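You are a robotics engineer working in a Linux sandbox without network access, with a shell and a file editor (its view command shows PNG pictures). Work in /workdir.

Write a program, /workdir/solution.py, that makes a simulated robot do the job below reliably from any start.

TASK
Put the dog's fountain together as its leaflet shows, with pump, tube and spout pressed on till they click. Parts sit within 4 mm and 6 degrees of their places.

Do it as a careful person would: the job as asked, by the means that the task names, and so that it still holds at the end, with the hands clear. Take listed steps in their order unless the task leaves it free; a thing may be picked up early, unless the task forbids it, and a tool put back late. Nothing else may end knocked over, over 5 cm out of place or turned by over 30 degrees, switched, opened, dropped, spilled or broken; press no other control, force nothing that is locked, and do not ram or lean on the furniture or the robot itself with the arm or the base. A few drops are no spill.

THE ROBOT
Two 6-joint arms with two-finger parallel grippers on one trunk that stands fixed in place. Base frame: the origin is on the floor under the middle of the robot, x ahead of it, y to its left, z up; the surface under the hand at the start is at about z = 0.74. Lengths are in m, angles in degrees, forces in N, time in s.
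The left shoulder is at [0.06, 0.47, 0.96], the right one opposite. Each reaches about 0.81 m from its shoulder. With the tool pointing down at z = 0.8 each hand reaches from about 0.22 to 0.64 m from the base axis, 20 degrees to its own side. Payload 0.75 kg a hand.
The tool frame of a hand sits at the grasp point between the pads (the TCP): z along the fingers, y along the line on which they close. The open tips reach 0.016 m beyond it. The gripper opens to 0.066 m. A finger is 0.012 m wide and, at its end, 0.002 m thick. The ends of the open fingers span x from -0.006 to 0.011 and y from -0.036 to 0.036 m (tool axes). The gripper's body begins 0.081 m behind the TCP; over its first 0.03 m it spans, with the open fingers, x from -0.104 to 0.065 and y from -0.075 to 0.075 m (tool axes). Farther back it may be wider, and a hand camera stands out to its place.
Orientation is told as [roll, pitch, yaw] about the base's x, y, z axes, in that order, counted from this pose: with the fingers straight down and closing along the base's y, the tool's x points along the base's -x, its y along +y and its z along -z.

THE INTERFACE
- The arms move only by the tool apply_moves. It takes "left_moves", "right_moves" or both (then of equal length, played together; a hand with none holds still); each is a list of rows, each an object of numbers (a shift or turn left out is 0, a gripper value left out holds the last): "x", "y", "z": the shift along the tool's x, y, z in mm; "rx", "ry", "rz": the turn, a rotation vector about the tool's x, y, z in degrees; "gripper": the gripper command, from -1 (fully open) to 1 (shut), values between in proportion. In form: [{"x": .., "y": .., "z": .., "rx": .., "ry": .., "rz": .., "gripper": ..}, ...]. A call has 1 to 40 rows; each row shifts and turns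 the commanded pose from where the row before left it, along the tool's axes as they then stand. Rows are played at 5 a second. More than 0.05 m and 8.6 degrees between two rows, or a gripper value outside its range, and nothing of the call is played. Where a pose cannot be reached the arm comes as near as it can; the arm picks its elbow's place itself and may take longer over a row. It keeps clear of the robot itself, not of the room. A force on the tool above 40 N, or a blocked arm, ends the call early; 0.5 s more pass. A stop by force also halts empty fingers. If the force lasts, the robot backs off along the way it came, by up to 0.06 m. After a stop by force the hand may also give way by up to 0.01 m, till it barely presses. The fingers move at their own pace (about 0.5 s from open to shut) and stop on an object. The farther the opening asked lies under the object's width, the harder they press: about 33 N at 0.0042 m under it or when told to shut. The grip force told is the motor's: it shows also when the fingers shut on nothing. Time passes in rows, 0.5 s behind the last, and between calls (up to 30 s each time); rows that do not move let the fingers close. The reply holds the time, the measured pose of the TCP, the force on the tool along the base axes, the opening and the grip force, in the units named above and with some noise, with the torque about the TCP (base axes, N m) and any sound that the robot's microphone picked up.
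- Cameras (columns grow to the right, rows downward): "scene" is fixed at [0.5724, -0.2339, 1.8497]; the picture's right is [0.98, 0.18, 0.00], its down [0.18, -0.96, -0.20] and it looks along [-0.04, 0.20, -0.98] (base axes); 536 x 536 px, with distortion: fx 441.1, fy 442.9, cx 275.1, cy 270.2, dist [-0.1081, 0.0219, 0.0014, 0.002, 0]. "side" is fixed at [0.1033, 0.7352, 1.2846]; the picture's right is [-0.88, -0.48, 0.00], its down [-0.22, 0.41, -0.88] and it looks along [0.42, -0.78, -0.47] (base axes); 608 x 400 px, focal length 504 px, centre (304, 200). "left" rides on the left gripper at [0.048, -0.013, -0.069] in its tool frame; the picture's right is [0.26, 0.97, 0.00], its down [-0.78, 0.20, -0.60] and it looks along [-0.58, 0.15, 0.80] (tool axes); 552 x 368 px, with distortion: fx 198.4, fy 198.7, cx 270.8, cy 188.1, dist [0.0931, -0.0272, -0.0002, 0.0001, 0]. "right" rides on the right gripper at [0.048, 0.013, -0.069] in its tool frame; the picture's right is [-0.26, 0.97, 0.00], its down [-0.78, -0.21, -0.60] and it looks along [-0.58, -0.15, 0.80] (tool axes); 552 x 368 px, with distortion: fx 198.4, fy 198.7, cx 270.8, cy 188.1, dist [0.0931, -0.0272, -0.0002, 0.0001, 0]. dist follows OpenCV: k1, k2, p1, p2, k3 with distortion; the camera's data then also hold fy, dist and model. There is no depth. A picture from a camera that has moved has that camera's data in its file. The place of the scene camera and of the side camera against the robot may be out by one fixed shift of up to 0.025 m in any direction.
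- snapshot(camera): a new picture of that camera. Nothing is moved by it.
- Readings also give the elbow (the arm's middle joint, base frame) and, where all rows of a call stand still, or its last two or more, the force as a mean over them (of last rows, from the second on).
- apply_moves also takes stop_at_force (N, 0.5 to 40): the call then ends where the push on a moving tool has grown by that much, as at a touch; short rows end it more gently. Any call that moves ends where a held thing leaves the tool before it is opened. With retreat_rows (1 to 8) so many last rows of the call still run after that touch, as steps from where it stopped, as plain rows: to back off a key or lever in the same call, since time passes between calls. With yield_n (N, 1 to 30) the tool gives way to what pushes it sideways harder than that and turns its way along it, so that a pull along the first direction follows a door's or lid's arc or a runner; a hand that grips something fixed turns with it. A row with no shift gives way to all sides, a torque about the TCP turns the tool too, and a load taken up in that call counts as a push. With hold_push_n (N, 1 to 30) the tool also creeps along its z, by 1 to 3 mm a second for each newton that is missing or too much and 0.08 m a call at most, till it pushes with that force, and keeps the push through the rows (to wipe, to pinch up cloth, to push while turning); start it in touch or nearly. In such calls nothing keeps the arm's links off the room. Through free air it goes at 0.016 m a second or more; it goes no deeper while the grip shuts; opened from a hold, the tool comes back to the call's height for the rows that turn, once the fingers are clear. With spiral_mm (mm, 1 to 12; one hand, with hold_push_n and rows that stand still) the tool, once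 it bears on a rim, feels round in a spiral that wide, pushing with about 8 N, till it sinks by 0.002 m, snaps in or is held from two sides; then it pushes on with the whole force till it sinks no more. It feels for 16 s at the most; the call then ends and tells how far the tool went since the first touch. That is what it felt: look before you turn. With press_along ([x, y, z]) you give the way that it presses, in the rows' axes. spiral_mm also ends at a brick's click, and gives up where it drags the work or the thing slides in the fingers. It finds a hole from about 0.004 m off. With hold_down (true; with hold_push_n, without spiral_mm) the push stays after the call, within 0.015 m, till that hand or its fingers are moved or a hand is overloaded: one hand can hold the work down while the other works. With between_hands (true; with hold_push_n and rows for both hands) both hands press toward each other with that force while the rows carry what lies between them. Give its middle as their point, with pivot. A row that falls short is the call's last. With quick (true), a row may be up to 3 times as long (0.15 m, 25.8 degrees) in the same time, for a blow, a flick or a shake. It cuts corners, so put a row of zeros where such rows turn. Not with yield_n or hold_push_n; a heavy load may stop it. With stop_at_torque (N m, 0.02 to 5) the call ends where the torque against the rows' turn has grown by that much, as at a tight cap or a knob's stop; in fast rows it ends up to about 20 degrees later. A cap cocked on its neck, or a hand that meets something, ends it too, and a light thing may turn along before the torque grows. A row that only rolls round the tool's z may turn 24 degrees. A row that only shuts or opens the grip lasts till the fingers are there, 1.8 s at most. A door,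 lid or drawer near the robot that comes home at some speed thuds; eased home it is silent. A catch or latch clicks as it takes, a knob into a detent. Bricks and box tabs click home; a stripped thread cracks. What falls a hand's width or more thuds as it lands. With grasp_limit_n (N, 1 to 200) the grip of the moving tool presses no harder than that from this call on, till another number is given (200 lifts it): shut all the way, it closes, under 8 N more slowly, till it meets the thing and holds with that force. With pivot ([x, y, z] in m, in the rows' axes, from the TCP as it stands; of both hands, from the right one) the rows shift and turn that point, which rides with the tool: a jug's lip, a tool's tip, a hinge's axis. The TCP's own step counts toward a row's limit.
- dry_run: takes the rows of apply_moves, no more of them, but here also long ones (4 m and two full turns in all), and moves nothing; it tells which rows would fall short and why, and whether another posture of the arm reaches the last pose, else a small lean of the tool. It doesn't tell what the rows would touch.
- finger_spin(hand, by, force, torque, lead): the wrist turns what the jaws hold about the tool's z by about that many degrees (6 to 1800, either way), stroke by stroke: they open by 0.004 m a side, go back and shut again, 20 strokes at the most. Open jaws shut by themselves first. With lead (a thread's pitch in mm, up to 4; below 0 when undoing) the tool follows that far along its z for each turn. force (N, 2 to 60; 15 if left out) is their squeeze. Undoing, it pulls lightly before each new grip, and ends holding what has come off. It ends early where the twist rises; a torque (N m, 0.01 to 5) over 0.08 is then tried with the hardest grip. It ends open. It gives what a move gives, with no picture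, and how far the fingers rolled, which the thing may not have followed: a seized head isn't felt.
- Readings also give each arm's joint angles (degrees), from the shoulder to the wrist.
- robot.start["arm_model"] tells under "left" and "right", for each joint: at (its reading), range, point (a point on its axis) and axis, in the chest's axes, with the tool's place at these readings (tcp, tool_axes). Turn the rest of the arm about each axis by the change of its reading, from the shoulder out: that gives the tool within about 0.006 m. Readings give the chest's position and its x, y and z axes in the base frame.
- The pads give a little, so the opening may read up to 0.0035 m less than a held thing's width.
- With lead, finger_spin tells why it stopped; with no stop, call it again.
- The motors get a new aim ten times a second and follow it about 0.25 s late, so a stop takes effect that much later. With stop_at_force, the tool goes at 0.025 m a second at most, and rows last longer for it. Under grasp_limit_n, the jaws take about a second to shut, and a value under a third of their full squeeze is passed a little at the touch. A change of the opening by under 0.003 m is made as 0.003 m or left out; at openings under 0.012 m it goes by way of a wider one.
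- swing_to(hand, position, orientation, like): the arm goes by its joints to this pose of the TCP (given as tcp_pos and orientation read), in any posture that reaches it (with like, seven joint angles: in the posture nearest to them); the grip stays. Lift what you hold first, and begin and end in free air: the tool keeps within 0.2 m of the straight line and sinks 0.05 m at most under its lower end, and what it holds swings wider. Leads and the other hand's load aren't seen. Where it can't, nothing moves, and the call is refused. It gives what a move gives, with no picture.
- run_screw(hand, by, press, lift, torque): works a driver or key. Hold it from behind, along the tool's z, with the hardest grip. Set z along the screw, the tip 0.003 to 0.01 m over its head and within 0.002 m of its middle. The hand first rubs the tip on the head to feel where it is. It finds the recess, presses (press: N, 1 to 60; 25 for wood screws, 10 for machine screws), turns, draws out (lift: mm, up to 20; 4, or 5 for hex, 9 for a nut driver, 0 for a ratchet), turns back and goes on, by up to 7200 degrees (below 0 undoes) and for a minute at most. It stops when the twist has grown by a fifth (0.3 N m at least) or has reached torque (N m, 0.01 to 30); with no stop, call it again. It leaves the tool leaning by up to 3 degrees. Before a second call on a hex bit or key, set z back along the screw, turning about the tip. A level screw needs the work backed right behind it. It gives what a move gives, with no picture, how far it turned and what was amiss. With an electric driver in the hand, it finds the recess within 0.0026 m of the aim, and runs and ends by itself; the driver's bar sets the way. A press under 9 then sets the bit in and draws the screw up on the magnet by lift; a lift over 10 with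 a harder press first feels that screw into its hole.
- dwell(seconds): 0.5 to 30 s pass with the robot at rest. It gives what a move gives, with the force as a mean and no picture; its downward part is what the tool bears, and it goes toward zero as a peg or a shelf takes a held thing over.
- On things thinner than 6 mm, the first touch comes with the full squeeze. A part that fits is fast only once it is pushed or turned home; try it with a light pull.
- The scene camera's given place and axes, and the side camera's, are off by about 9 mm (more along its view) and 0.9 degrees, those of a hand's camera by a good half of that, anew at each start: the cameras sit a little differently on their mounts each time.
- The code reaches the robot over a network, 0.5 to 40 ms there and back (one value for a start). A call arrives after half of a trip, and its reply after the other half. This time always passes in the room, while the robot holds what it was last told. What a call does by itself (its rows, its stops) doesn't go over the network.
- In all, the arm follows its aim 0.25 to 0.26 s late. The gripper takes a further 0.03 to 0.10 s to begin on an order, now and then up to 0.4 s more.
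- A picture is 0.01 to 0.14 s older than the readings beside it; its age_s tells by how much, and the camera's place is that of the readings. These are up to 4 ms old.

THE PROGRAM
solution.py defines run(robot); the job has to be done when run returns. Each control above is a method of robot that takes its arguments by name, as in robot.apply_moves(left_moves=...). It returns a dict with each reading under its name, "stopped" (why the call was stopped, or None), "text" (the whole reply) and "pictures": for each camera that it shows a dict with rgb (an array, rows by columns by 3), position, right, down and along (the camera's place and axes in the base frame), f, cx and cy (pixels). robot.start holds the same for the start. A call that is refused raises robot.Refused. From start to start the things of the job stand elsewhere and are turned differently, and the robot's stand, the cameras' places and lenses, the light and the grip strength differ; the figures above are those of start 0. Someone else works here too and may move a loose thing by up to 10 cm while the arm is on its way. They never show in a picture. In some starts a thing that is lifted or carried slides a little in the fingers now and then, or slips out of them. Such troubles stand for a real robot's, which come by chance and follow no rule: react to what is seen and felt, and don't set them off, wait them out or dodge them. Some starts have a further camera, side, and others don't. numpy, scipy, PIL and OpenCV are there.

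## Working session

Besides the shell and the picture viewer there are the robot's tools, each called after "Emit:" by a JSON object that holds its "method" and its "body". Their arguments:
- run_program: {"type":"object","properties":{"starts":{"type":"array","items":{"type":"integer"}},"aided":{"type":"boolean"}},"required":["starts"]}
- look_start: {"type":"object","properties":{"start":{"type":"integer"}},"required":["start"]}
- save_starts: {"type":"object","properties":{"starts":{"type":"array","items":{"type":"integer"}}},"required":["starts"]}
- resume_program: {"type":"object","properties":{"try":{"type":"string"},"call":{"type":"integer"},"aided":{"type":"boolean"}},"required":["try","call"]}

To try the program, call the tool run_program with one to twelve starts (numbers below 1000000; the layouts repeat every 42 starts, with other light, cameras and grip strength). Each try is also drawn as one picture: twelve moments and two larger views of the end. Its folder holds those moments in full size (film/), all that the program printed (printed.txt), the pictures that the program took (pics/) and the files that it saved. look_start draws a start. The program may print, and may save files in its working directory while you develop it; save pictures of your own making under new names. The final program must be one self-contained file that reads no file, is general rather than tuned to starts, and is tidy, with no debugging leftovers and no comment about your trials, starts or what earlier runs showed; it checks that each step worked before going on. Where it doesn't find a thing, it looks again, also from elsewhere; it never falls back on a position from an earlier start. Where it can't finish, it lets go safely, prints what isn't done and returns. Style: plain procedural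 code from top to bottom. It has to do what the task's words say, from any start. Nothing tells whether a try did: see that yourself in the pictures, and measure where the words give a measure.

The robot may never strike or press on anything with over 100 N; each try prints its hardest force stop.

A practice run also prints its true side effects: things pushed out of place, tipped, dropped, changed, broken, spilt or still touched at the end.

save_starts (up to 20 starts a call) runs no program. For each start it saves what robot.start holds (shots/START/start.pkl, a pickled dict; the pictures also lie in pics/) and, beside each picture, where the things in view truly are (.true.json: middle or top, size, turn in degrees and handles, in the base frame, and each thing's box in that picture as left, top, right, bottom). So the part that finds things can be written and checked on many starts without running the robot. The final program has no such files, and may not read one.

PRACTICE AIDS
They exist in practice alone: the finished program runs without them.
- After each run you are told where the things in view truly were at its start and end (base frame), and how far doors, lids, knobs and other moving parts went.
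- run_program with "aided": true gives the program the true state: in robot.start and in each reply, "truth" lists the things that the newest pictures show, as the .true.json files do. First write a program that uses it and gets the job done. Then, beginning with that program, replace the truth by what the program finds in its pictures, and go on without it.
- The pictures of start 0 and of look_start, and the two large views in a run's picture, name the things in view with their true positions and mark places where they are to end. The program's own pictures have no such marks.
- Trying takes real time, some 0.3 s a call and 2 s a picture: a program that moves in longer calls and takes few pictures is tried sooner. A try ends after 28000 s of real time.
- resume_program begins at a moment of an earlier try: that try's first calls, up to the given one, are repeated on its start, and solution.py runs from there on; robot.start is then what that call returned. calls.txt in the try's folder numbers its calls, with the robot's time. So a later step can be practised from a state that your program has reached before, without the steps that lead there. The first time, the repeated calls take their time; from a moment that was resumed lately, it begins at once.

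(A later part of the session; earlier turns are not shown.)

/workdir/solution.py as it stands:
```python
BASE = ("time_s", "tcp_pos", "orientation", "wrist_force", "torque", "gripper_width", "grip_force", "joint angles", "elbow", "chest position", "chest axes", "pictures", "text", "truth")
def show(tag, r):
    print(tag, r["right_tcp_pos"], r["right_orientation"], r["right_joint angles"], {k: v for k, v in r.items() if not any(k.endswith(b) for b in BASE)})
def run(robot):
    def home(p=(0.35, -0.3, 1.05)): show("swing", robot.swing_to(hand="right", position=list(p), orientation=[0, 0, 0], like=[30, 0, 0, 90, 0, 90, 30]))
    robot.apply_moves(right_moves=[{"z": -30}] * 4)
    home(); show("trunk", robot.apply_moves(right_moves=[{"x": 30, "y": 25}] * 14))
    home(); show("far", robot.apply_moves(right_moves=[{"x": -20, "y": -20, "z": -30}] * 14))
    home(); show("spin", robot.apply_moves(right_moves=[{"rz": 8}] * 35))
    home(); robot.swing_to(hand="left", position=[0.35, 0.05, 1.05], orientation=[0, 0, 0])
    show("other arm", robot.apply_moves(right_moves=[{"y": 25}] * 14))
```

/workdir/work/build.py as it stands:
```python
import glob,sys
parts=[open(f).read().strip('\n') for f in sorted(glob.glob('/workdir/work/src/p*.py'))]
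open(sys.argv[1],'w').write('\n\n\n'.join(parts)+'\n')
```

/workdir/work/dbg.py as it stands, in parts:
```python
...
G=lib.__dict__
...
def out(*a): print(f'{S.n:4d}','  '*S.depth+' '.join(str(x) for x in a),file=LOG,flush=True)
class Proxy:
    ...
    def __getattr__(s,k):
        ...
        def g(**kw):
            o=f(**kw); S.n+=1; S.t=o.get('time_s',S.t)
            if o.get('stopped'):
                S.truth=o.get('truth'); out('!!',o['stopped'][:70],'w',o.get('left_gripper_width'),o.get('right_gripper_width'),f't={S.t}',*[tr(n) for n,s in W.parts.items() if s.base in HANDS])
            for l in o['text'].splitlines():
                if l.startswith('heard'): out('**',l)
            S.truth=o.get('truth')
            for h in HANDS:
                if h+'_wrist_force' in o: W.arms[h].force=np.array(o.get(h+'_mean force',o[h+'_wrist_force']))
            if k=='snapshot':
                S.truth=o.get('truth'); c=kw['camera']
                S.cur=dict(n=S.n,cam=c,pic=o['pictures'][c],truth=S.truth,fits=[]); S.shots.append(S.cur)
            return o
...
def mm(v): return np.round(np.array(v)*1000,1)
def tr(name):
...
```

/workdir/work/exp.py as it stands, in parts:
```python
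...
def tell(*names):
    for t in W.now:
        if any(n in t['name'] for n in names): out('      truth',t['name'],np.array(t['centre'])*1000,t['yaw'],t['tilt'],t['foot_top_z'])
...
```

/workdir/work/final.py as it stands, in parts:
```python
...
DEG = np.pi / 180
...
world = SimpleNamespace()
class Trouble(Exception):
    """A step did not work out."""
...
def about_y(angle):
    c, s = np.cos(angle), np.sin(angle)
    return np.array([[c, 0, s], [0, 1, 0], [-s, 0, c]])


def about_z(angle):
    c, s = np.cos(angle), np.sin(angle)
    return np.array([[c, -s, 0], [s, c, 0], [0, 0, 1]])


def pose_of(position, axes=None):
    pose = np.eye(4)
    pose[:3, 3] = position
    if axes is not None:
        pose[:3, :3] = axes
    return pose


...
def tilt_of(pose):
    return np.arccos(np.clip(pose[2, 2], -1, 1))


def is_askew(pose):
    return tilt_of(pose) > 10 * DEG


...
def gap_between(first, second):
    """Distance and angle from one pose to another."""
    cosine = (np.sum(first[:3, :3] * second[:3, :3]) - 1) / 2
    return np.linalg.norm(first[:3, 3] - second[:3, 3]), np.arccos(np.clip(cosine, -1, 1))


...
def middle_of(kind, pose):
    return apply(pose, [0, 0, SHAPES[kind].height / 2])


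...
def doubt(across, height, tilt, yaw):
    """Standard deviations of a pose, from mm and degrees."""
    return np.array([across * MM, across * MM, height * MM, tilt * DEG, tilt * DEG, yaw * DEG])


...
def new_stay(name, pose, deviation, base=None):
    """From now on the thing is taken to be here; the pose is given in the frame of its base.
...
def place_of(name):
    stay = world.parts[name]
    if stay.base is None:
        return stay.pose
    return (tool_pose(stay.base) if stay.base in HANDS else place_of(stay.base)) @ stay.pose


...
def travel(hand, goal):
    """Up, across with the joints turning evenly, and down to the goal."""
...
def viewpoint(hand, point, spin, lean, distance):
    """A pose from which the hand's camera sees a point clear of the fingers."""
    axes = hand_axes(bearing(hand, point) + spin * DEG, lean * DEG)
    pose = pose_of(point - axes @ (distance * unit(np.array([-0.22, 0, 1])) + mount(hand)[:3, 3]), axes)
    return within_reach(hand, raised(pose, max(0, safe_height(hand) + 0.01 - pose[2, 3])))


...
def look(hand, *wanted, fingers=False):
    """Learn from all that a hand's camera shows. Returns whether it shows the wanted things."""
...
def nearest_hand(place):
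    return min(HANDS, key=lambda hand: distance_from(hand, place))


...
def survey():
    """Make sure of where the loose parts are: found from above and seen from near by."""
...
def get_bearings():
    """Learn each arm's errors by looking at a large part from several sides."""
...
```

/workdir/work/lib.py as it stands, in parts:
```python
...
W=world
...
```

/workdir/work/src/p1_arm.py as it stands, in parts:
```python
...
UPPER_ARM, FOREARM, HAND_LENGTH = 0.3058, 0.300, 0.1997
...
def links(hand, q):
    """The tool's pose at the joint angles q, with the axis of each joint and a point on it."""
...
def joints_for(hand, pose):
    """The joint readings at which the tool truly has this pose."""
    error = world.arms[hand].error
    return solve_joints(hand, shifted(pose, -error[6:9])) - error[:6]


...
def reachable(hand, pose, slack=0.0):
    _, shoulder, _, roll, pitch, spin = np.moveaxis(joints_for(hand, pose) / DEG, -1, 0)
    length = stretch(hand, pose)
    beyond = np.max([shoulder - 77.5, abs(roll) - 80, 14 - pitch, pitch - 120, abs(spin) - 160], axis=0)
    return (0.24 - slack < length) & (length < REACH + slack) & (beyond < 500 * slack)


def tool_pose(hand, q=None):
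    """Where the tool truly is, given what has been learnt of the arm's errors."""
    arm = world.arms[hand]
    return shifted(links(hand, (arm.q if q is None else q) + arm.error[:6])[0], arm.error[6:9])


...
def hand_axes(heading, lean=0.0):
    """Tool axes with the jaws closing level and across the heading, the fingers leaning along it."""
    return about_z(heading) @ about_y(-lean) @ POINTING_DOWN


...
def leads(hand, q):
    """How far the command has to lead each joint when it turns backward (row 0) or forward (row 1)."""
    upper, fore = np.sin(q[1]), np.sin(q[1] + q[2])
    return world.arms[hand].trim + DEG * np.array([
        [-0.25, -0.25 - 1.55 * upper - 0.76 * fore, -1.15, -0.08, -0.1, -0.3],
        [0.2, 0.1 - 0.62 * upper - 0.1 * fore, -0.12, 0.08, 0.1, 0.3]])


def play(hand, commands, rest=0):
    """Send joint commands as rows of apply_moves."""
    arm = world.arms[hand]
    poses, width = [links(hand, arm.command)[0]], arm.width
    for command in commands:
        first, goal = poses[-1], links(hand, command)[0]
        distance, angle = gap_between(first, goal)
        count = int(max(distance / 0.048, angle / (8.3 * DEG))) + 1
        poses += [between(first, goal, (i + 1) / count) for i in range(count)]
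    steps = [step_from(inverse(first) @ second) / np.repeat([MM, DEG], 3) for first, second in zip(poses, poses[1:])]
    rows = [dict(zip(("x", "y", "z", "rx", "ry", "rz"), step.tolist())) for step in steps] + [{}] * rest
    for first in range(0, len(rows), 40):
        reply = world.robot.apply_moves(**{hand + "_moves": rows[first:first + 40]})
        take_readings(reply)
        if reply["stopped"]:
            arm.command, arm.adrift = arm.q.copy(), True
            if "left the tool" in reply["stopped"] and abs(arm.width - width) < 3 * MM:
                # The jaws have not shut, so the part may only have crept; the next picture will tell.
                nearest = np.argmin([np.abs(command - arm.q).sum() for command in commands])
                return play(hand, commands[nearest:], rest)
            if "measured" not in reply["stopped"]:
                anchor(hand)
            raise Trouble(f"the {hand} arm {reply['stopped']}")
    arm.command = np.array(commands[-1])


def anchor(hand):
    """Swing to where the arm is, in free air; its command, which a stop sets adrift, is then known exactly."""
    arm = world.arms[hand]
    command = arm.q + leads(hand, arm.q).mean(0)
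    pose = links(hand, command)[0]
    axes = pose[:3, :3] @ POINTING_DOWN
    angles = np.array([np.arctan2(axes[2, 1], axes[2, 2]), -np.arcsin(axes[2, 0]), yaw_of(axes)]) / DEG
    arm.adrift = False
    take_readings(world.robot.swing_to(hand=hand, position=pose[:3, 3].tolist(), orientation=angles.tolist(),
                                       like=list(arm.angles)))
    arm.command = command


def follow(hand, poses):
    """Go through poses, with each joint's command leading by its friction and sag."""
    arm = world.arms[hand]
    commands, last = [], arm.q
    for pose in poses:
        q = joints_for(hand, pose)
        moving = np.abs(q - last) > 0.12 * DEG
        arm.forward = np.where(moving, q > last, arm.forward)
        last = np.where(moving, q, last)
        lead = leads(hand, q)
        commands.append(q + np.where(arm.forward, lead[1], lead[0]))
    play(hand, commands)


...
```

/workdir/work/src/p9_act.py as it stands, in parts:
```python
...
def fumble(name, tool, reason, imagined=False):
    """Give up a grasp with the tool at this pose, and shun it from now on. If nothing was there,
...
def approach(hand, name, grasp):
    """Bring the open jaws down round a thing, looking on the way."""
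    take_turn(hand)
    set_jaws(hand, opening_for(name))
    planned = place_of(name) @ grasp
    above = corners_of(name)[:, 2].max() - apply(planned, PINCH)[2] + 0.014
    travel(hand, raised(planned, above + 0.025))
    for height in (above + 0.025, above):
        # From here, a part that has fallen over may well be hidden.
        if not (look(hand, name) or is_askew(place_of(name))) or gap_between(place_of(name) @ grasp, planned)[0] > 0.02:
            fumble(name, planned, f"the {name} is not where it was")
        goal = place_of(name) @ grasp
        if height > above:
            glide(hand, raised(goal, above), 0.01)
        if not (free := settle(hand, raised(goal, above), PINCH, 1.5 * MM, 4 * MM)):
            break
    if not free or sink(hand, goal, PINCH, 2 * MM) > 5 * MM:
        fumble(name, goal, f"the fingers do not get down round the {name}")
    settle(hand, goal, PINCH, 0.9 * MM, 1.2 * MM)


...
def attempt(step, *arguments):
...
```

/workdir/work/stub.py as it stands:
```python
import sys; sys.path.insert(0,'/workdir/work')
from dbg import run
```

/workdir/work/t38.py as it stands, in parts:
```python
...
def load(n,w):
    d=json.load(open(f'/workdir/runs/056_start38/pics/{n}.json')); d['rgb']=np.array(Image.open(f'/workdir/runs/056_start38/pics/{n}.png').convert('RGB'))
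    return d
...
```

Emit:
{"method": "resume_program", "body": {"try": "063_start242", "call": 545, "aided": true}}

```text
start 242: the program ran to its end; ended at 688 s after 10 calls; force stops 0; side effects: none; picture: runs/065_start242/film.png
truly, at the start (base frame, m): fountain basin middle [0.628, -0.116, 0.787], turned 79.0 degrees; foam ring middle [0.356, -0.227, 0.761], turned -85.0 degrees; filter tray middle [0.593, 0.222, 0.762], turned -131.0 degrees; carbon filter middle [0.409, 0.218, 0.757], turned -178.0 degrees; carbon filter middle [0.381, 0.073, 0.757], turned -150.0 degrees; drinking plate middle [0.563, -0.425, 0.762], turned -55.0 degrees; water pump middle [0.453, 0.018, 0.77], turned -89.0 degrees; riser tube middle [0.413, -0.207, 0.788], turned -90.0 degrees; spout cap middle [0.329, -0.364, 0.758], turned 153.0 degrees; beige work board middle [0.513, -0.123, 0.749], turned -90.0 degrees
truly, at the end (base frame, m): fountain basin middle [0.48, -0.02, 0.787], turned 51.0 degrees; filter tray middle [0.481, -0.021, 0.808], turned -128.0 degrees; drinking plate middle [0.481, -0.019, 0.83], turned 51.0 degrees; riser tube middle [0.48, -0.02, 0.824], turned -113.0 degrees; spout cap middle [0.329, -0.364, 0.758], turned 153.0 degrees; beige work board middle [0.513, -0.123, 0.749], turned -90.0 degrees
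swing [0.3483, -0.3032, 1.0429] [-0.6, 1.0, -0.1] [30.1, -4.1, 0.0, 98.1, 0.0, 87.2, 30.1] {'stopped': None}
trunk [-0.0673, 0.0474, 1.0384] [-1.3, -0.2, 0.0] [103.8, 48.6, 0.0, 16.9, 0.2, 115.8, 103.8] {'stopped': None, 'right hand out of reach, approached as far as the arm can': 'row 14 (row 14: the arm is stretched; short by 0.003 m and 0.0 degrees)', "right joints allow a turn about the tool's z of": [70.0, -280.0]}
swing [0.3506, -0.2979, 1.0417] [-0.7, 1.5, -0.1] [30.6, -2.9, 0.0, 97.0, 0.2, 87.6, 30.6] {'stopped': None}
far [0.4533, -0.4005, 1.1929] [-0.3, 1.0, -0.1] [10.1, 19.3, 0.0, 36.4, -0.1, 125.4, 10.1] {'stopped': None, 'right hand out of reach, approached as far as the arm can': 'row 6 (row 6: joint 5 at its end (1 is at the shoulder); short by 0.04 m and 0.0 degrees)', "right joints allow a turn about the tool's z of": [160.0, -180.0]}
swing [0.3515, -0.3012, 1.0424] [-0.8, 1.1, 0.0] [30.1, -3.2, 0.0, 97.2, -0.1, 87.4, 30.1] {'stopped': None}
spin [0.35, -0.3002, 1.0425] [-0.2, -1.5, -144.7] [30.3, -3.4, 0.0, 97.4, 0.1, 87.4, 174.9] {'stopped': None, 'right hand out of reach, approached as far as the arm can': 'row 19 (row 19: joint 6 at its end (1 is at the shoulder); short by 0.001 m and 7.0 degrees)', "right joints allow a turn about the tool's z of": [0.0, -350.0]}
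swing [0.3497, -0.3006, 1.0426] [-0.7, 1.3, -0.3] [30.3, -3.4, 0.0, 97.4, 0.1, 87.6, 30.6] {'stopped': None}
other arm [0.3888, -0.0717, 1.0421] [-2.5, 0.4, -5.1] [50.9, 40.0, 0.0, 32.5, -1.1, 109.8, 55.6] {'stopped': None, 'right hand out of reach, approached as far as the arm can': 'row 11 (row 11: the arm would meet the other arm; short by 0.01 m and 0.0 degrees)', "right joints allow a turn about the tool's z of": [110.0, -40.0]}
```

```bash
cd /workdir; cp work/final.py solution.py; cd work
for x in 041_start5:95 055_start93:256 048_start64:390 048_start64:394 060_start198:438 046_start52:447; do r=${x%:*}; n=${x#*:}; echo "== $x"; awk -v n=$n '$1>=n && $1<=n+1' ../runs/$r/log.txt | cut -c1-150 | head -3; done
python3 - <<'E'
import re
def sub(f,a,b):
    s=open(f).read(); assert s.count(a)==1,(f,a,s.count(a)); open(f,'w').write(s.replace(a,b))
f='src/p1_arm.py'
sub(f,'''                # The jaws have not shut, so the part may only have crept; the next picture will tell.
                nearest = np.argmin([np.abs(command - arm.q).sum() for command in commands])
                return play(hand, commands[nearest:], rest)
            if "measured" not in reply["stopped"]:
                anchor(hand)
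            raise Trouble(f"the {hand} arm {reply['stopped']}")
    arm.command = np.array(commands[-1])


def anchor(hand):
    """Swing to where the arm is, in free air; its command, which a stop sets adrift, is then known exactly."""
    arm = world.arms[hand]
    command = arm.q + leads(hand, arm.q).mean(0)
    pose = links(hand, command)[0]
''','''                # The jaws have not shut, so the part may only have crept; the next picture will tell.
                return play(hand, commands[progress(hand, commands):], rest)
            if "measured" not in reply["stopped"]:
                anchor(hand)
            raise Trouble(f"the {hand} arm {reply['stopped']}")
        if "out of reach" in reply["text"]:
            # The rows after one that falls short are not played. Go back a little along the way.
            way, arm.command = [arm.command, *commands], arm.q.copy()
            anchor(hand, way[max(progress(hand, way) - 2, 0)])
            raise Trouble(f"the {hand} arm fell short of its goal")
    arm.command = np.array(commands[-1])
    if gap_between(poses[-1], links(hand, arm.q)[0])[0] > 0.1:
        arm.command = arm.q.copy()
        anchor(hand)
        raise Trouble(f"the {hand} arm did not follow its command")


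def progress(hand, commands):
    """The number of the command to which the arm is nearest."""
    now = links(hand, world.arms[hand].q)[0]
    return int(np.argmin([np.dot(gap_between(now, links(hand, command)[0]), [1, HAND_LENGTH]) for command in commands]))


def anchor(hand, command=None):
    """Swing to a command, or else to where the arm is, in free air. The arm's command, which a stop sets adrift,
    is then known exactly."""
    arm = world.arms[hand]
    if command is None:
        command = arm.q + leads(hand, arm.q).mean(0)
    pose = links(hand, command)[0]
''')
f='src/p9_act.py'
sub(f,'''        if not (look(hand, name) or is_askew(place_of(name))) or gap_between(place_of(name) @ grasp, planned)[0] > 0.02:
            fumble(name, planned, f"the {name} is not where it was")
        goal = place_of(name) @ grasp
''','''        there = look(hand, name) or is_askew(place_of(name))
        goal = place_of(name) @ grasp
        distance, angle = gap_between(goal, planned)
        if not (there and distance < 0.02 and angle < 15 * DEG and reachable(hand, goal, 0.012)):
            fumble(name, planned, f"the {name} is not where it was")
''')
sub('dbg.py',"""            for l in o['text'].splitlines():
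                if l.startswith('heard'): out('**',l)""","""            for l in o['text'].splitlines():
                if l.startswith('heard'): out('**',l)
                if 'out of reach' in l: out('>> SHORT',l[50:])""")
E
sed -n 112,175p src/p1_arm.py; sed -n 215,302p src/p7_plan.py | sed -n '38,88p'
```

```text
== 041_start5:95
  95     look #19 l ok  pump:0.73/47/1[-0.2  0.1  0.4] tr fi se | in[-0.  -0.  19.7] t1.0 T[330. 401. 876.] t0
  95   pick_up w=38.9
  95   insert left pump d=0.536
== 055_start93:256
 257     !! stopped in row 1 (left hand): the held thing left the tool; the comman w 0.0 0.0353 t=325.8  T[577. 201. 762.] t0
 257 >> Trouble: the left arm stopped in row 1 (left hand): the held thing left the tool; the commanded pose is now the measured one.
 257 regroup [0.0, 35.3]
== 048_start64:390
 391     !! stopped in row 5 (right hand): the force on the tool passed its limit  w 0.066 0.0054 t=586.4  T[-40.  -60.9] z5 t91
 391 >> Trouble: the right arm stopped in row 5 (right hand): the force on the tool passed its limit at 40 N (the readings are from after the stop); t
 391 regroup [66.0, 5.4]
== 048_start64:394
 394   look #62 r MISSING  pl | in[-10.1   1.6  10.2] t85.0 T[-40.  -60.9] z5 t91
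 394   set_down right tube ()
 395     !! stopped in row 5 (right hand): the force on the tool passed its limit  w 0.066 0.0058 t=589.8  T[-39.7 -62.8] z12 t90
== 060_start198:438
 439     !! stopped in row 3 (left hand): the held thing left the tool; the comman w 0.0 0.0496 t=525.6  T[442. -26. 762.] t0
 439 >> Trouble: the left arm stopped in row 3 (left hand): the held thing left the tool; the commanded pose is now the measured one.
 439 regroup [0.0, 49.6]
== 046_start52:447
 448     !! stopped in row 1 (left hand): the held thing left the tool; the comman w 0.0 0.0661 t=528.6  T[-53.7  -1.5] z50 t0 T[40.  42.2] z53 t13
 448 >> Trouble: the left arm stopped in row 1 (left hand): the held thing left the tool; the commanded pose is now the measured one.
 448 regroup [0.0, 66.1]
    return world.arms[hand].trim + DEG * np.array([
        [-0.25, -0.25 - 1.55 * upper - 0.76 * fore, -1.15, -0.08, -0.1, -0.3],
        [0.2, 0.1 - 0.62 * upper - 0.1 * fore, -0.12, 0.08, 0.1, 0.3]])


def play(hand, commands, rest=0):
    """Send joint commands as rows of apply_moves."""
    arm = world.arms[hand]
    poses, width = [links(hand, arm.command)[0]], arm.width
    for command in commands:
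        first, goal = poses[-1], links(hand, command)[0]
        distance, angle = gap_between(first, goal)
        count = int(max(distance / 0.048, angle / (8.3 * DEG))) + 1
        poses += [between(first, goal, (i + 1) / count) for i in range(count)]
    steps = [step_from(inverse(first) @ second) / np.repeat([MM, DEG], 3) for first, second in zip(poses, poses[1:])]
    rows = [dict(zip(("x", "y", "z", "rx", "ry", "rz"), step.tolist())) for step in steps] + [{}] * rest
    for first in range(0, len(rows), 40):
        reply = world.robot.apply_moves(**{hand + "_moves": rows[first:first + 40]})
        take_readings(reply)
        if reply["stopped"]:
            arm.command, arm.adrift = arm.q.copy(), True
            if "left the tool" in reply["stopped"] and abs(arm.width - width) < 3 * MM:
                # The jaws have not shut, so the part may only have crept; the next picture will tell.
                return play(hand, commands[progress(hand, commands):], rest)
            if "measured" not in reply["stopped"]:
                anchor(hand)
            raise Trouble(f"the {hand} arm {reply['stopped']}")
        if "out of reach" in reply["text"]:
            # The rows after one that falls short are not played. Go back a little along the way.
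            way, arm.command = [arm.command, *commands], arm.q.copy()
            anchor(hand, way[max(progress(hand, way) - 2, 0)])
            raise Trouble(f"the {hand} arm fell short of its goal")
    arm.command = np.array(commands[-1])
    if gap_between(poses[-1], links(hand, arm.q)[0])[0] > 0.1:
        arm.command = arm.q.copy()
        anchor(hand)
        raise Trouble(f"the {hand} arm did not follow its command")


def progress(hand, commands):
    """The number of the command to which the arm is nearest."""
    now = links(hand, world.arms[hand].q)[0]
    return int(np.argmin([np.dot(gap_between(now, links(hand, command)[0]), [1, HAND_LENGTH]) for command in commands]))


def anchor(hand, command=None):
    """Swing to a command, or else to where the arm is, in free air. The arm's command, which a stop sets adrift,
    is then known exactly."""
    arm = world.arms[hand]
    if command is None:
        command = arm.q + leads(hand, arm.q).mean(0)
    pose = links(hand, command)[0]
    axes = pose[:3, :3] @ POINTING_DOWN
    angles = np.array([np.arctan2(axes[2, 1], axes[2, 2]), -np.arcsin(axes[2, 0]), yaw_of(axes)]) / DEG
    arm.adrift = False
    take_readings(world.robot.swing_to(hand=hand, position=pose[:3, 3].tolist(), orientation=angles.tolist(),
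                                       like=list(arm.angles)))
    arm.command = command


def follow(hand, poses):
    """Go through poses, with each joint's command leading by its friction and sag."""
    arm = world.arms[hand]
    commands, last = [], arm.q


def basin_costs(places, yaw, names):
    """A rough cost of fitting these parts with the basin at each of the places."""
    total = (np.maximum(0, 0.04 - room_at("basin", places, yaw)) / 0.035) ** 2
    for name in names:
        kind, source = kind_of(name), place_of(name)[:3, 3]
        for seat in FITTINGS[kind].seats:
            away = {hand: distance_from(hand, places + (about_z(yaw) @ seat[:3, 3])[:2]) for hand in HANDS}
            ways = [strain(np.maximum(away[hand], distance_from(hand, source)), kind) for hand in HANDS]
            ways += [strain(away[hand], kind) + FITTINGS[kind].relay for hand in HANDS]
            total += np.min(ways, axis=0) / len(FITTINGS[kind].seats)
    return total


def basin_grasps():
    """Pinches of the basin's wall."""
    x, y = SHAPES["basin"].half - 2 * MM
    walls = [([along, side * y, 0.062], 0) for side in (-1, 1) for along in (-0.05, 0, 0.05)]
    walls += [([side * x, along, 0.062], 90) for side in (-1, 1) for along in (-0.03, 0, 0.03)]
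    return np.array([grasp_at(point, (heading + flip) * DEG, lean * DEG)
                     for point, heading in walls for flip in (0, 180) for lean in (-10, 0, 10, 20, 30)])


def plan_shift(names, gain):
    """A slide of the basin to where these parts are easier to fit, if one is worth that much; else None."""
    now = place_of("basin")
    shifts = np.stack(np.meshgrid(*[np.arange(-0.2, 0.201, 0.01)] * 2), -1).reshape(-1, 2)
    shifts = shifts[beyond_footprint("board", place_of("board"), now[:2, 3] + shifts) < -0.04]
    present = basin_costs(now[None, :2, 3], yaw_of(now), names)[0]
    least_room = min(0.012, room_at("basin", now[None, :2, 3], yaw_of(now))[0] - MM)
    choices = []
    for swing in np.arange(-45, 46, 15) * DEG:
        costs = basin_costs(now[:2, 3] + shifts, yaw_of(now) + swing, names) + 3 * np.linalg.norm(shifts, axis=1) + 0.7 * abs(swing)
        free = np.flatnonzero(costs < present - gain)
        for share in np.linspace(1, 0.1, 10):
            room = room_at("basin", now[:2, 3] + share * shifts[free], yaw_of(now) + share * swing)
            free = free[room > (0.012 if share == 1 else least_room)]
        choices += [(costs[i], pose_of(now[:3, 3] + [*shifts[i], 0], about_z(swing) @ now[:3, :3])) for i in free]
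    grasps = basin_grasps()
    off_middle = np.abs(grasps @ np.r_[PINCH, 1])[:, :2].min(1)
    taking = {hand: grasp_costs(hand, "basin", now, grasps) + off_middle / 0.05 for hand in HANDS}
    for _, target in sorted(choices, key=lambda choice: choice[0])[:150]:
        plans = []
        for hand in HANDS:
            if len(able := np.flatnonzero(np.isfinite(taking[hand]))):
                costs = taking[hand][able] + grasp_costs(hand, "basin", target, grasps[able])
                plans.append(SimpleNamespace(hand=hand, grasp=grasps[able[np.argmin(costs)]], target=target, cost=costs.min()))
        if plan := cheapest(plans):
            return plan
    return None
```

```bash
cd /workdir/work; cp stub.py ../solution.py; cat > hook.py <<'E'
_b=G['build']
def b2():
    get_bearings()
    hand='right'; arm=W.arms[hand]
    def state(t): out('@@',t,'gap',np.array(gap_between(links(hand,arm.command)[0],links(hand,arm.q)[0]))/[MM,DEG],arm.angles,mm(tool_pose(hand)[:3,3]))
    def after(t): state(t); attempt(regroup); attempt(park,hand); state('parked')
    for lean,hd in ((25,0),(45,0),(70,22),(60,40)):
        travel(hand,pose_of([.33,-.365,.89],hand_axes(hd*DEG,-8*DEG)))
        attempt(glide,hand,pose_of([.33,-.365,.83],hand_axes(hd*DEG,lean*DEG)),.01); after(f'lean {lean}')
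    travel(hand,pose_of([.4,-.3,.95],hand_axes(170*DEG))); attempt(glide,hand,pose_of([.4,-.3,.95],hand_axes(250*DEG))); after('spin')
    travel(hand,pose_of([.4,-.3,.95],hand_axes(0))); attempt(glide,hand,pose_of([.45,-.4,1.3],hand_axes(0))); after('high')
    true=place_of('cap'); out('@@ cap tilt',tilt_of(true)/DEG)
    mid=middle_of('cap',true); axes=about_z(np.arctan2(true[1,2],true[0,2]))@about_y(22*DEG)
    new_stay('cap',pose_of(mid,axes)@pose_of([0,0,-.0133]),doubt(3,3,15,20)).seen=True
    for k in range(4):
        ok=attempt(fetch,'cap'); attempt(regroup); survey(); out('@@ cap',ok,tilt_of(place_of('cap'))/DEG,tr('cap'))
        if not is_askew(place_of('cap')): break
G['build']=b2
E
```

```text
(no output)
```

Emit:
{"method": "run_program", "body": {"starts": [242], "aided": true}}

```text
start 242: the program crashed; ended at 126 s after 69 calls; force stops 0; side effects: none; picture: runs/066_start242/film.png
truly, at the start (base frame, m): fountain basin middle [0.628, -0.116, 0.787], turned 79.0 degrees; foam ring middle [0.356, -0.227, 0.761], turned -85.0 degrees; filter tray middle [0.593, 0.222, 0.762], turned -131.0 degrees; carbon filter middle [0.409, 0.218, 0.757], turned -178.0 degrees; carbon filter middle [0.381, 0.073, 0.757], turned -150.0 degrees; drinking plate middle [0.563, -0.425, 0.762], turned -55.0 degrees; water pump middle [0.453, 0.018, 0.77], turned -89.0 degrees; riser tube middle [0.413, -0.207, 0.788], turned -90.0 degrees; spout cap middle [0.329, -0.364, 0.758], turned 153.0 degrees; beige work board middle [0.513, -0.123, 0.749], turned -90.0 degrees
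truly, at the end (base frame, m): fountain basin middle [0.628, -0.116, 0.787], turned 79.0 degrees; foam ring middle [0.356, -0.227, 0.761], turned -85.0 degrees; filter tray middle [0.593, 0.222, 0.762], turned -131.0 degrees; carbon filter middle [0.409, 0.218, 0.757], turned -178.0 degrees; carbon filter middle [0.381, 0.073, 0.757], turned -150.0 degrees; drinking plate middle [0.563, -0.425, 0.762], turned -55.0 degrees; water pump middle [0.453, 0.018, 0.77], turned -89.0 degrees; riser tube middle [0.413, -0.207, 0.788], turned -90.0 degrees; spout cap middle [0.329, -0.364, 0.758], turned 153.0 degrees; beige work board middle [0.513, -0.123, 0.749], turned -90.0 degrees; folded blue shorts middle [0.462, 0.645, 0.764], turned -89.0 degrees
Trouble: the right arm fell short of its goal.
Trouble: the right arm fell short of its goal.
Traceback (most recent call last):
  File "/workdir/work/dbg.py", line 118, in run
    else: G['run'](Proxy(robot))
          ~~~~~~~~^^^^^^^^^^^^^^
  File "/workdir/work/src/p9_act.py", line 362, in run
    build()
    ~~~~~^^
  File "<string>", line 8, in b2
  File "/workdir/work/src/p6_travel.py", line 33, in travel
    follow(hand, poses)
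    ~~~~~~^^^^^^^^^^^^^
  File "/workdir/work/src/p1_arm.py", line 183, in follow
    play(hand, commands)
    ~~~~^^^^^^^^^^^^^^^^
  File "/workdir/work/dbg.py", line 101, in play_
    try: return _play(h,commands,rest)
                ~~~~~^^^^^^^^^^^^^^^^^
  File "/workdir/work/src/p1_arm.py", line 143, in play
    raise Trouble(f"the {hand} arm fell short of its goal")
lib.Trouble: the right arm fell short of its goal
```

```bash
cd /workdir; d=$(ls -d runs/*_start242 | tail -1); echo $d; grep -E "@@|>>|!!|cap|Error|Traceback|end" $d/log.txt | cut -c1-210 | tail -60
```

```text
runs/066_start242
  34 find cap scene 0.75 [ 703.3 -208.4  739.9] t0
  40 find cap scene 0.47 [ 331.1 -366.2  739.4] t0 T[ 329. -364.  758.] t53
  43 look #12 r ok  pl ba cap:0.65/32/1[-1.5  0.2  2.5] ri T[ 329. -364.  758.] t53
  49 @@ lean 25 gap [2.9 0.8] [28.8, -2.5, 0.0, 149.0, -42.7, 15.9, 69.1] [ 330.6 -365.5  829. ]
  53 @@ parked gap [9.6 1.6] [-25.5, -18.7, 0.0, 124.3, 1.7, 73.5, -1.5] [ 287.  -575.5  981. ]
  55 @@ lean 45 gap [0.5 1.1] [39.1, 1.3, 0.0, 159.3, -118.8, 30.4, 154.4] [ 330.7 -364.1  830.8]
  59 @@ parked gap [7.8 1.7] [-25.8, -18.5, 0.0, 123.9, 1.8, 73.9, -2.1] [ 287.6 -577.1  982.3]
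  61 >> SHORT arm can: row 13 (row 13: the arm would meet the robot's body; short by 0.007 m and 6.0 degrees)
  62 >> Trouble: the right arm fell short of its goal.
  62 @@ lean 70 gap [8.8 1.5] [19.8, 0.3, 0.0, 166.9, 0.2, -36.7, -1.3] [ 326.6 -368.7  838.6]
  66 >> SHORT arm can: row 30 (row 30: joint 4, 6 at its end (1 is at the shoulder); short by 0.009 m and 3.0 degrees)
  67 >> Trouble: the right arm fell short of its goal.
  67 @@ parked gap [4.7 1.1] [-23.0, -18.6, 0.0, 125.6, -167.0, -71.1, 167.0] [ 309.2 -532.6  978. ]
  68 >> SHORT arm can: row 7 (row 7: joint 4 at its end (1 is at the shoulder); short by 0.026 m and 8.0 degrees)
  69 Traceback (most recent call last):
  69 end t=126 real=134 cpu=11
```

```bash
cd /workdir/work; python3 - <<'E'
def sub(f,a,b):
    s=open(f).read(); assert s.count(a)==1,(f,a,s.count(a)); open(f,'w').write(s.replace(a,b))
sub('src/p1_arm.py','''        q = joints_for(hand, pose)
        moving =''','''        q = joints_for(hand, pose)
        if q[4] < min(7 * DEG, arm.q[4] - 2 * DEG):
            raise Trouble(f"the {hand} wrist would straighten and flip over")
        moving =''')
E
python3 - <<'E'
from lib import *
ck=sorted(glob.glob('/workdir/runs/060_start200/ck_*.pkl'),key=lambda s:int(s.split('ck_')[1][:-4]))
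vars(W).update(pickle.load(open(ck[-1],'rb')))
rng=np.random.default_rng(0)
views=[(0,15,.24),(40,25,.24),(70,0,.24),(-45,30,.24),(70,-5,.24),(-60,0,.24),(130,-5,.24),(-130,-5,.24),(0,-10,.24),(0,15,.16)]+[(s,-3,d) for s in (0,110,-110,55,-55) for d in (.26,.33)]
pts=[np.array([x,y,.76]) for x in np.arange(.2,.72,.03) for y in np.arange(-.6,.62,.04)]
for v in views:
    bad=[]
    for p in pts:
        h=nearest_hand(p); W.arms[h].error[:6]=rng.normal(size=6)*ARM_DOUBT[:6]
        q=joints_for(h,viewpoint(h,p,*v))/DEG
        if q[4]<8 or q[4]>123 or abs(q[5])>170 or abs(q[3])>150 or q[2]>150 or q[1]>79: bad.append((p[:2],q))
    print(v,len(bad),'/',len(pts), 'x',(min(b[0][0] for b in bad).round(2),max(b[0][0] for b in bad).round(2)) if bad else '', [b[1].round() for b in bad[::max(1,len(bad)//2)][:2]])
E
```

```text
(0, 15, 0.24) 0 / 558 x  []
(40, 25, 0.24) 0 / 558 x  []
(70, 0, 0.24) 0 / 558 x  []
(-45, 30, 0.24) 0 / 558 x  []
(70, -5, 0.24) 0 / 558 x  []
(-60, 0, 0.24) 0 / 558 x  []
(130, -5, 0.24) 0 / 558 x  []
(-130, -5, 0.24) 0 / 558 x  []
(0, -10, 0.24) 0 / 558 x  []
(0, 15, 0.16) 0 / 558 x  []
(0, -3, 0.26) 0 / 558 x  []
(0, -3, 0.33) 0 / 558 x  []
(110, -3, 0.26) 0 / 558 x  []
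(110, -3, 0.33) 0 / 558 x  []
(-110, -3, 0.26) 0 / 558 x  []
(-110, -3, 0.33) 0 / 558 x  []
(55, -3, 0.26) 0 / 558 x  []
(55, -3, 0.33) 0 / 558 x  []
(-55, -3, 0.26) 0 / 558 x  []
(-55, -3, 0.33) 0 / 558 x  []
```

Emit:
{"method": "run_program", "body": {"starts": [242], "aided": true}}

```text
start 242: the program ran to its end; ended at 219 s after 138 calls; force stops 0; side effects: none; picture: runs/067_start242/film.png
truly, at the start (base frame, m): fountain basin middle [0.628, -0.116, 0.787], turned 79.0 degrees; foam ring middle [0.356, -0.227, 0.761], turned -85.0 degrees; filter tray middle [0.593, 0.222, 0.762], turned -131.0 degrees; carbon filter middle [0.409, 0.218, 0.757], turned -178.0 degrees; carbon filter middle [0.381, 0.073, 0.757], turned -150.0 degrees; drinking plate middle [0.563, -0.425, 0.762], turned -55.0 degrees; water pump middle [0.453, 0.018, 0.77], turned -89.0 degrees; riser tube middle [0.413, -0.207, 0.788], turned -90.0 degrees; spout cap middle [0.329, -0.364, 0.758], turned 153.0 degrees; beige work board middle [0.513, -0.123, 0.749], turned -90.0 degrees
truly, at the end (base frame, m): fountain basin middle [0.628, -0.116, 0.787], turned 79.0 degrees; foam ring middle [0.356, -0.227, 0.761], turned -85.0 degrees; filter tray middle [0.593, 0.222, 0.762], turned -131.0 degrees; carbon filter middle [0.409, 0.218, 0.757], turned -178.0 degrees; carbon filter middle [0.381, 0.073, 0.757], turned -150.0 degrees; drinking plate middle [0.563, -0.425, 0.762], turned -55.0 degrees; water pump middle [0.453, 0.018, 0.77], turned -89.0 degrees; riser tube middle [0.413, -0.207, 0.788], turned -90.0 degrees; spout cap middle [0.392, -0.504, 0.763], turned 115.0 degrees; folded blue shorts middle [0.462, 0.645, 0.764],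 turned -89.0 degrees; folded grey shorts middle [0.454, 0.642, 0.748], turned -91.0 degrees
Trouble: the right wrist would straighten and flip over.
Trouble: the right arm fell short of its goal.
Trouble: the right arm fell short of its goal.
Trouble: the right arm fell short of its goal.
Trouble: the cap is not where it was.
```

```bash
cd /workdir; d=$(ls -d runs/*_start242 | tail -1); echo $d; grep -E "@@|>>|!!|cap|Error|Traceback|end" $d/log.txt | cut -c1-200 | tail -50
```

```text
runs/067_start242
  34 find cap scene 0.75 [ 703.3 -208.2  739.9] t0
  40 find cap scene 0.47 [ 331.  -366.1  739.4] t0 T[ 329. -364.  758.] t53
  43 look #12 r ok  pl ba cap:0.65/33/1[ 1.1  0.6 -0.9] ri T[ 329. -364.  758.] t53
  49 @@ lean 25 gap [2.4 0.9] [29.1, -2.6, 0.0, 148.9, -42.7, 16.1, 69.7] [ 330.1 -365.1  829.3]
  53 @@ parked gap [9.3 1.5] [-25.6, -18.8, 0.0, 124.4, 1.8, 73.5, -2.0] [ 286.6 -575.7  981.5]
  55 @@ lean 45 gap [1.3 1.1] [38.9, 0.9, 0.0, 159.4, -119.1, 30.2, 154.4] [ 330.3 -364.7  831.7]
  59 @@ parked gap [8.4 1.8] [-26.0, -18.6, 0.0, 124.1, 1.8, 73.9, -2.2] [ 286.3 -577.6  982.2]
  60 >> Trouble: the right wrist would straighten and flip over.
  60 @@ lean 70 gap [7.7 1.2] [21.0, 1.8, 0.0, 122.4, 1.8, 63.2, -2.5] [ 331.6 -364.1  890.4]
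  63 @@ parked gap [4.1 1. ] [-25.8, -18.6, 0.0, 124.5, 1.8, 73.7, -2.0] [ 285.6 -576.2  980. ]
  65 >> SHORT arm can: row 12 (row 12: joint 6 at its end (1 is at the shoulder); short by 0.005 m and 4.0 degrees)
  66 >> Trouble: the right arm fell short of its goal.
  66 @@ lean 60 gap [9.  1.5] [5.0, -3.9, 0.0, 159.6, 117.6, 24.5, -146.4] [ 325.7 -367.2  839.5]
  70 @@ parked gap [9.6 1.7] [-25.6, -18.4, 0.0, 124.2, 2.0, 73.4, -1.9] [ 288.5 -575.8  980.5]
  72 >> SHORT arm can: row 6 (row 6: joint 6 at its end (1 is at the shoulder); short by 0.002 m and 3.0 degrees)
  73 >> Trouble: the right arm fell short of its goal.
  73 @@ spin gap [7.8 1.3] [27.0, 7.4, 0.0, 101.9, 1.3, 70.0, -162.4] [ 401.  -296.2  949.8]
  76 @@ parked gap [5.4 1.2] [-25.6, -18.2, 0.0, 124.4, 1.8, 73.5, -1.9] [ 287.1 -576.2  978.7]
  78 >> SHORT arm can: row 10 (row 10: joint 5 at its end (1 is at the shoulder); short by 0.008 m and 0.0 degrees)
  79 >> Trouble: the right arm fell short of its goal.
  79 @@ high gap [11.   1.8] [16.5, 8.8, 0.0, 63.9, 2.0, 107.2, 15.4] [ 433.  -356.1 1135.6]
  82 @@ parked gap [5.9 1.2] [-25.7, -18.2, 0.0, 124.5, 1.8, 73.5, -2.0] [ 286.4 -576.2  978.3]
  82 @@ cap tilt 3.445375330985622
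  82 pick_up right cap lean -35 at [ 334.8 -364.2  741.9]
  88   look #14 r ok  pl cap:0.88/50/6[-0.4  0.1  1.9] T[ 329. -364.  758.] t53
  88 >> Trouble: the cap is not where it was.
  97 look #16 r ok  pl ba cap:0.79/52/3[-0.2  0.4 -1.4] ri se pu tu fi T[ 329. -364.  758.] t53
  97 @@ cap False 55.51131622914598  T[ 329. -364.  758.] t53
  97 pick_up right cap lean -45 at [ 343.7 -363.3  749.1]
 102   look #17 r ok  pl cap:0.86/43/1[-0.1 -0.1 -0.1] ri ba T[ 329. -364.  758.] t53
 105   look #18 r ok  cap:0.86/43/0[-0.  -0.   0.2] pl ri ba T[ 329. -364.  758.] t53
 118   look #19 r ok  cap:0.85/34/0[ 0.2  0.  -0.3] pl ri tu | in[-4.8 -0.  18.5] t55.1 T[ 331. -361.  884.] t54
 118 set_down right cap [ 394. -504.  750.]
 122   look #20 r ok  pl cap:0.87/35/0[-0.2  0.1 -0.3] | in[-4.8 -0.  18.4] t0.5 T[ 390. -503.  795.] t1
 132   look #21 r ok  pl cap:0.89/44/0[-0.1  0.  -0.5] T[ 392. -504.  763.] t0
 138 @@ cap True 0.0009380268495754683  T[ 392. -504.  763.] t0
 138 end t=219 real=263 cpu=17
```

```bash
cd /workdir/work; mv hook.py hook_short.py; python3 build.py final.py; cp final.py ../solution.py; rm -rf src_068; cp -r src src_068; python3 -m py_compile ../solution.py && echo ok; diff solution_063.py ../solution.py
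```

```text
ok
267,268c267
<                 nearest = np.argmin([np.abs(command - arm.q).sum() for command in commands])
<                 return play(hand, commands[nearest:], rest)
---
>                 return play(hand, commands[progress(hand, commands):], rest)
271a271,275
>         if "out of reach" in reply["text"]:
>             # The rows after one that falls short are not played. Go back a little along the way.
>             way, arm.command = [arm.command, *commands], arm.q.copy()
>             anchor(hand, way[max(progress(hand, way) - 2, 0)])
>             raise Trouble(f"the {hand} arm fell short of its goal")
272a277,286
>     if gap_between(poses[-1], links(hand, arm.q)[0])[0] > 0.1:
>         arm.command = arm.q.copy()
>         anchor(hand)
>         raise Trouble(f"the {hand} arm did not follow its command")
> 
> 
> def progress(hand, commands):
>     """The number of the command to which the arm is nearest."""
>     now = links(hand, world.arms[hand].q)[0]
>     return int(np.argmin([np.dot(gap_between(now, links(hand, command)[0]), [1, HAND_LENGTH]) for command in commands]))
275,276c289,291
< def anchor(hand):
<     """Swing to where the arm is, in free air; its command, which a stop sets adrift, is then known exactly."""
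---
> def anchor(hand, command=None):
>     """Swing to a command, or else to where the arm is, in free air. The arm's command, which a stop sets adrift,
>     is then known exactly."""
278c293,294
<     command = arm.q + leads(hand, arm.q).mean(0)
---
>     if command is None:
>         command = arm.q + leads(hand, arm.q).mean(0)
293a310,311
>         if q[4] < min(7 * DEG, arm.q[4] - 2 * DEG):
>             raise Trouble(f"the {hand} wrist would straighten and flip over")
1814,1815c1832
<         if not (look(hand, name) or is_askew(place_of(name))) or gap_between(place_of(name) @ grasp, planned)[0] > 0.02:
<             fumble(name, planned, f"the {name} is not where it was")
---
>         there = look(hand, name) or is_askew(place_of(name))
1816a1834,1836
>         distance, angle = gap_between(goal, planned)
>         if not (there and distance < 0.02 and angle < 15 * DEG and reachable(hand, goal, 0.012)):
>             fumble(name, planned, f"the {name} is not where it was")
```

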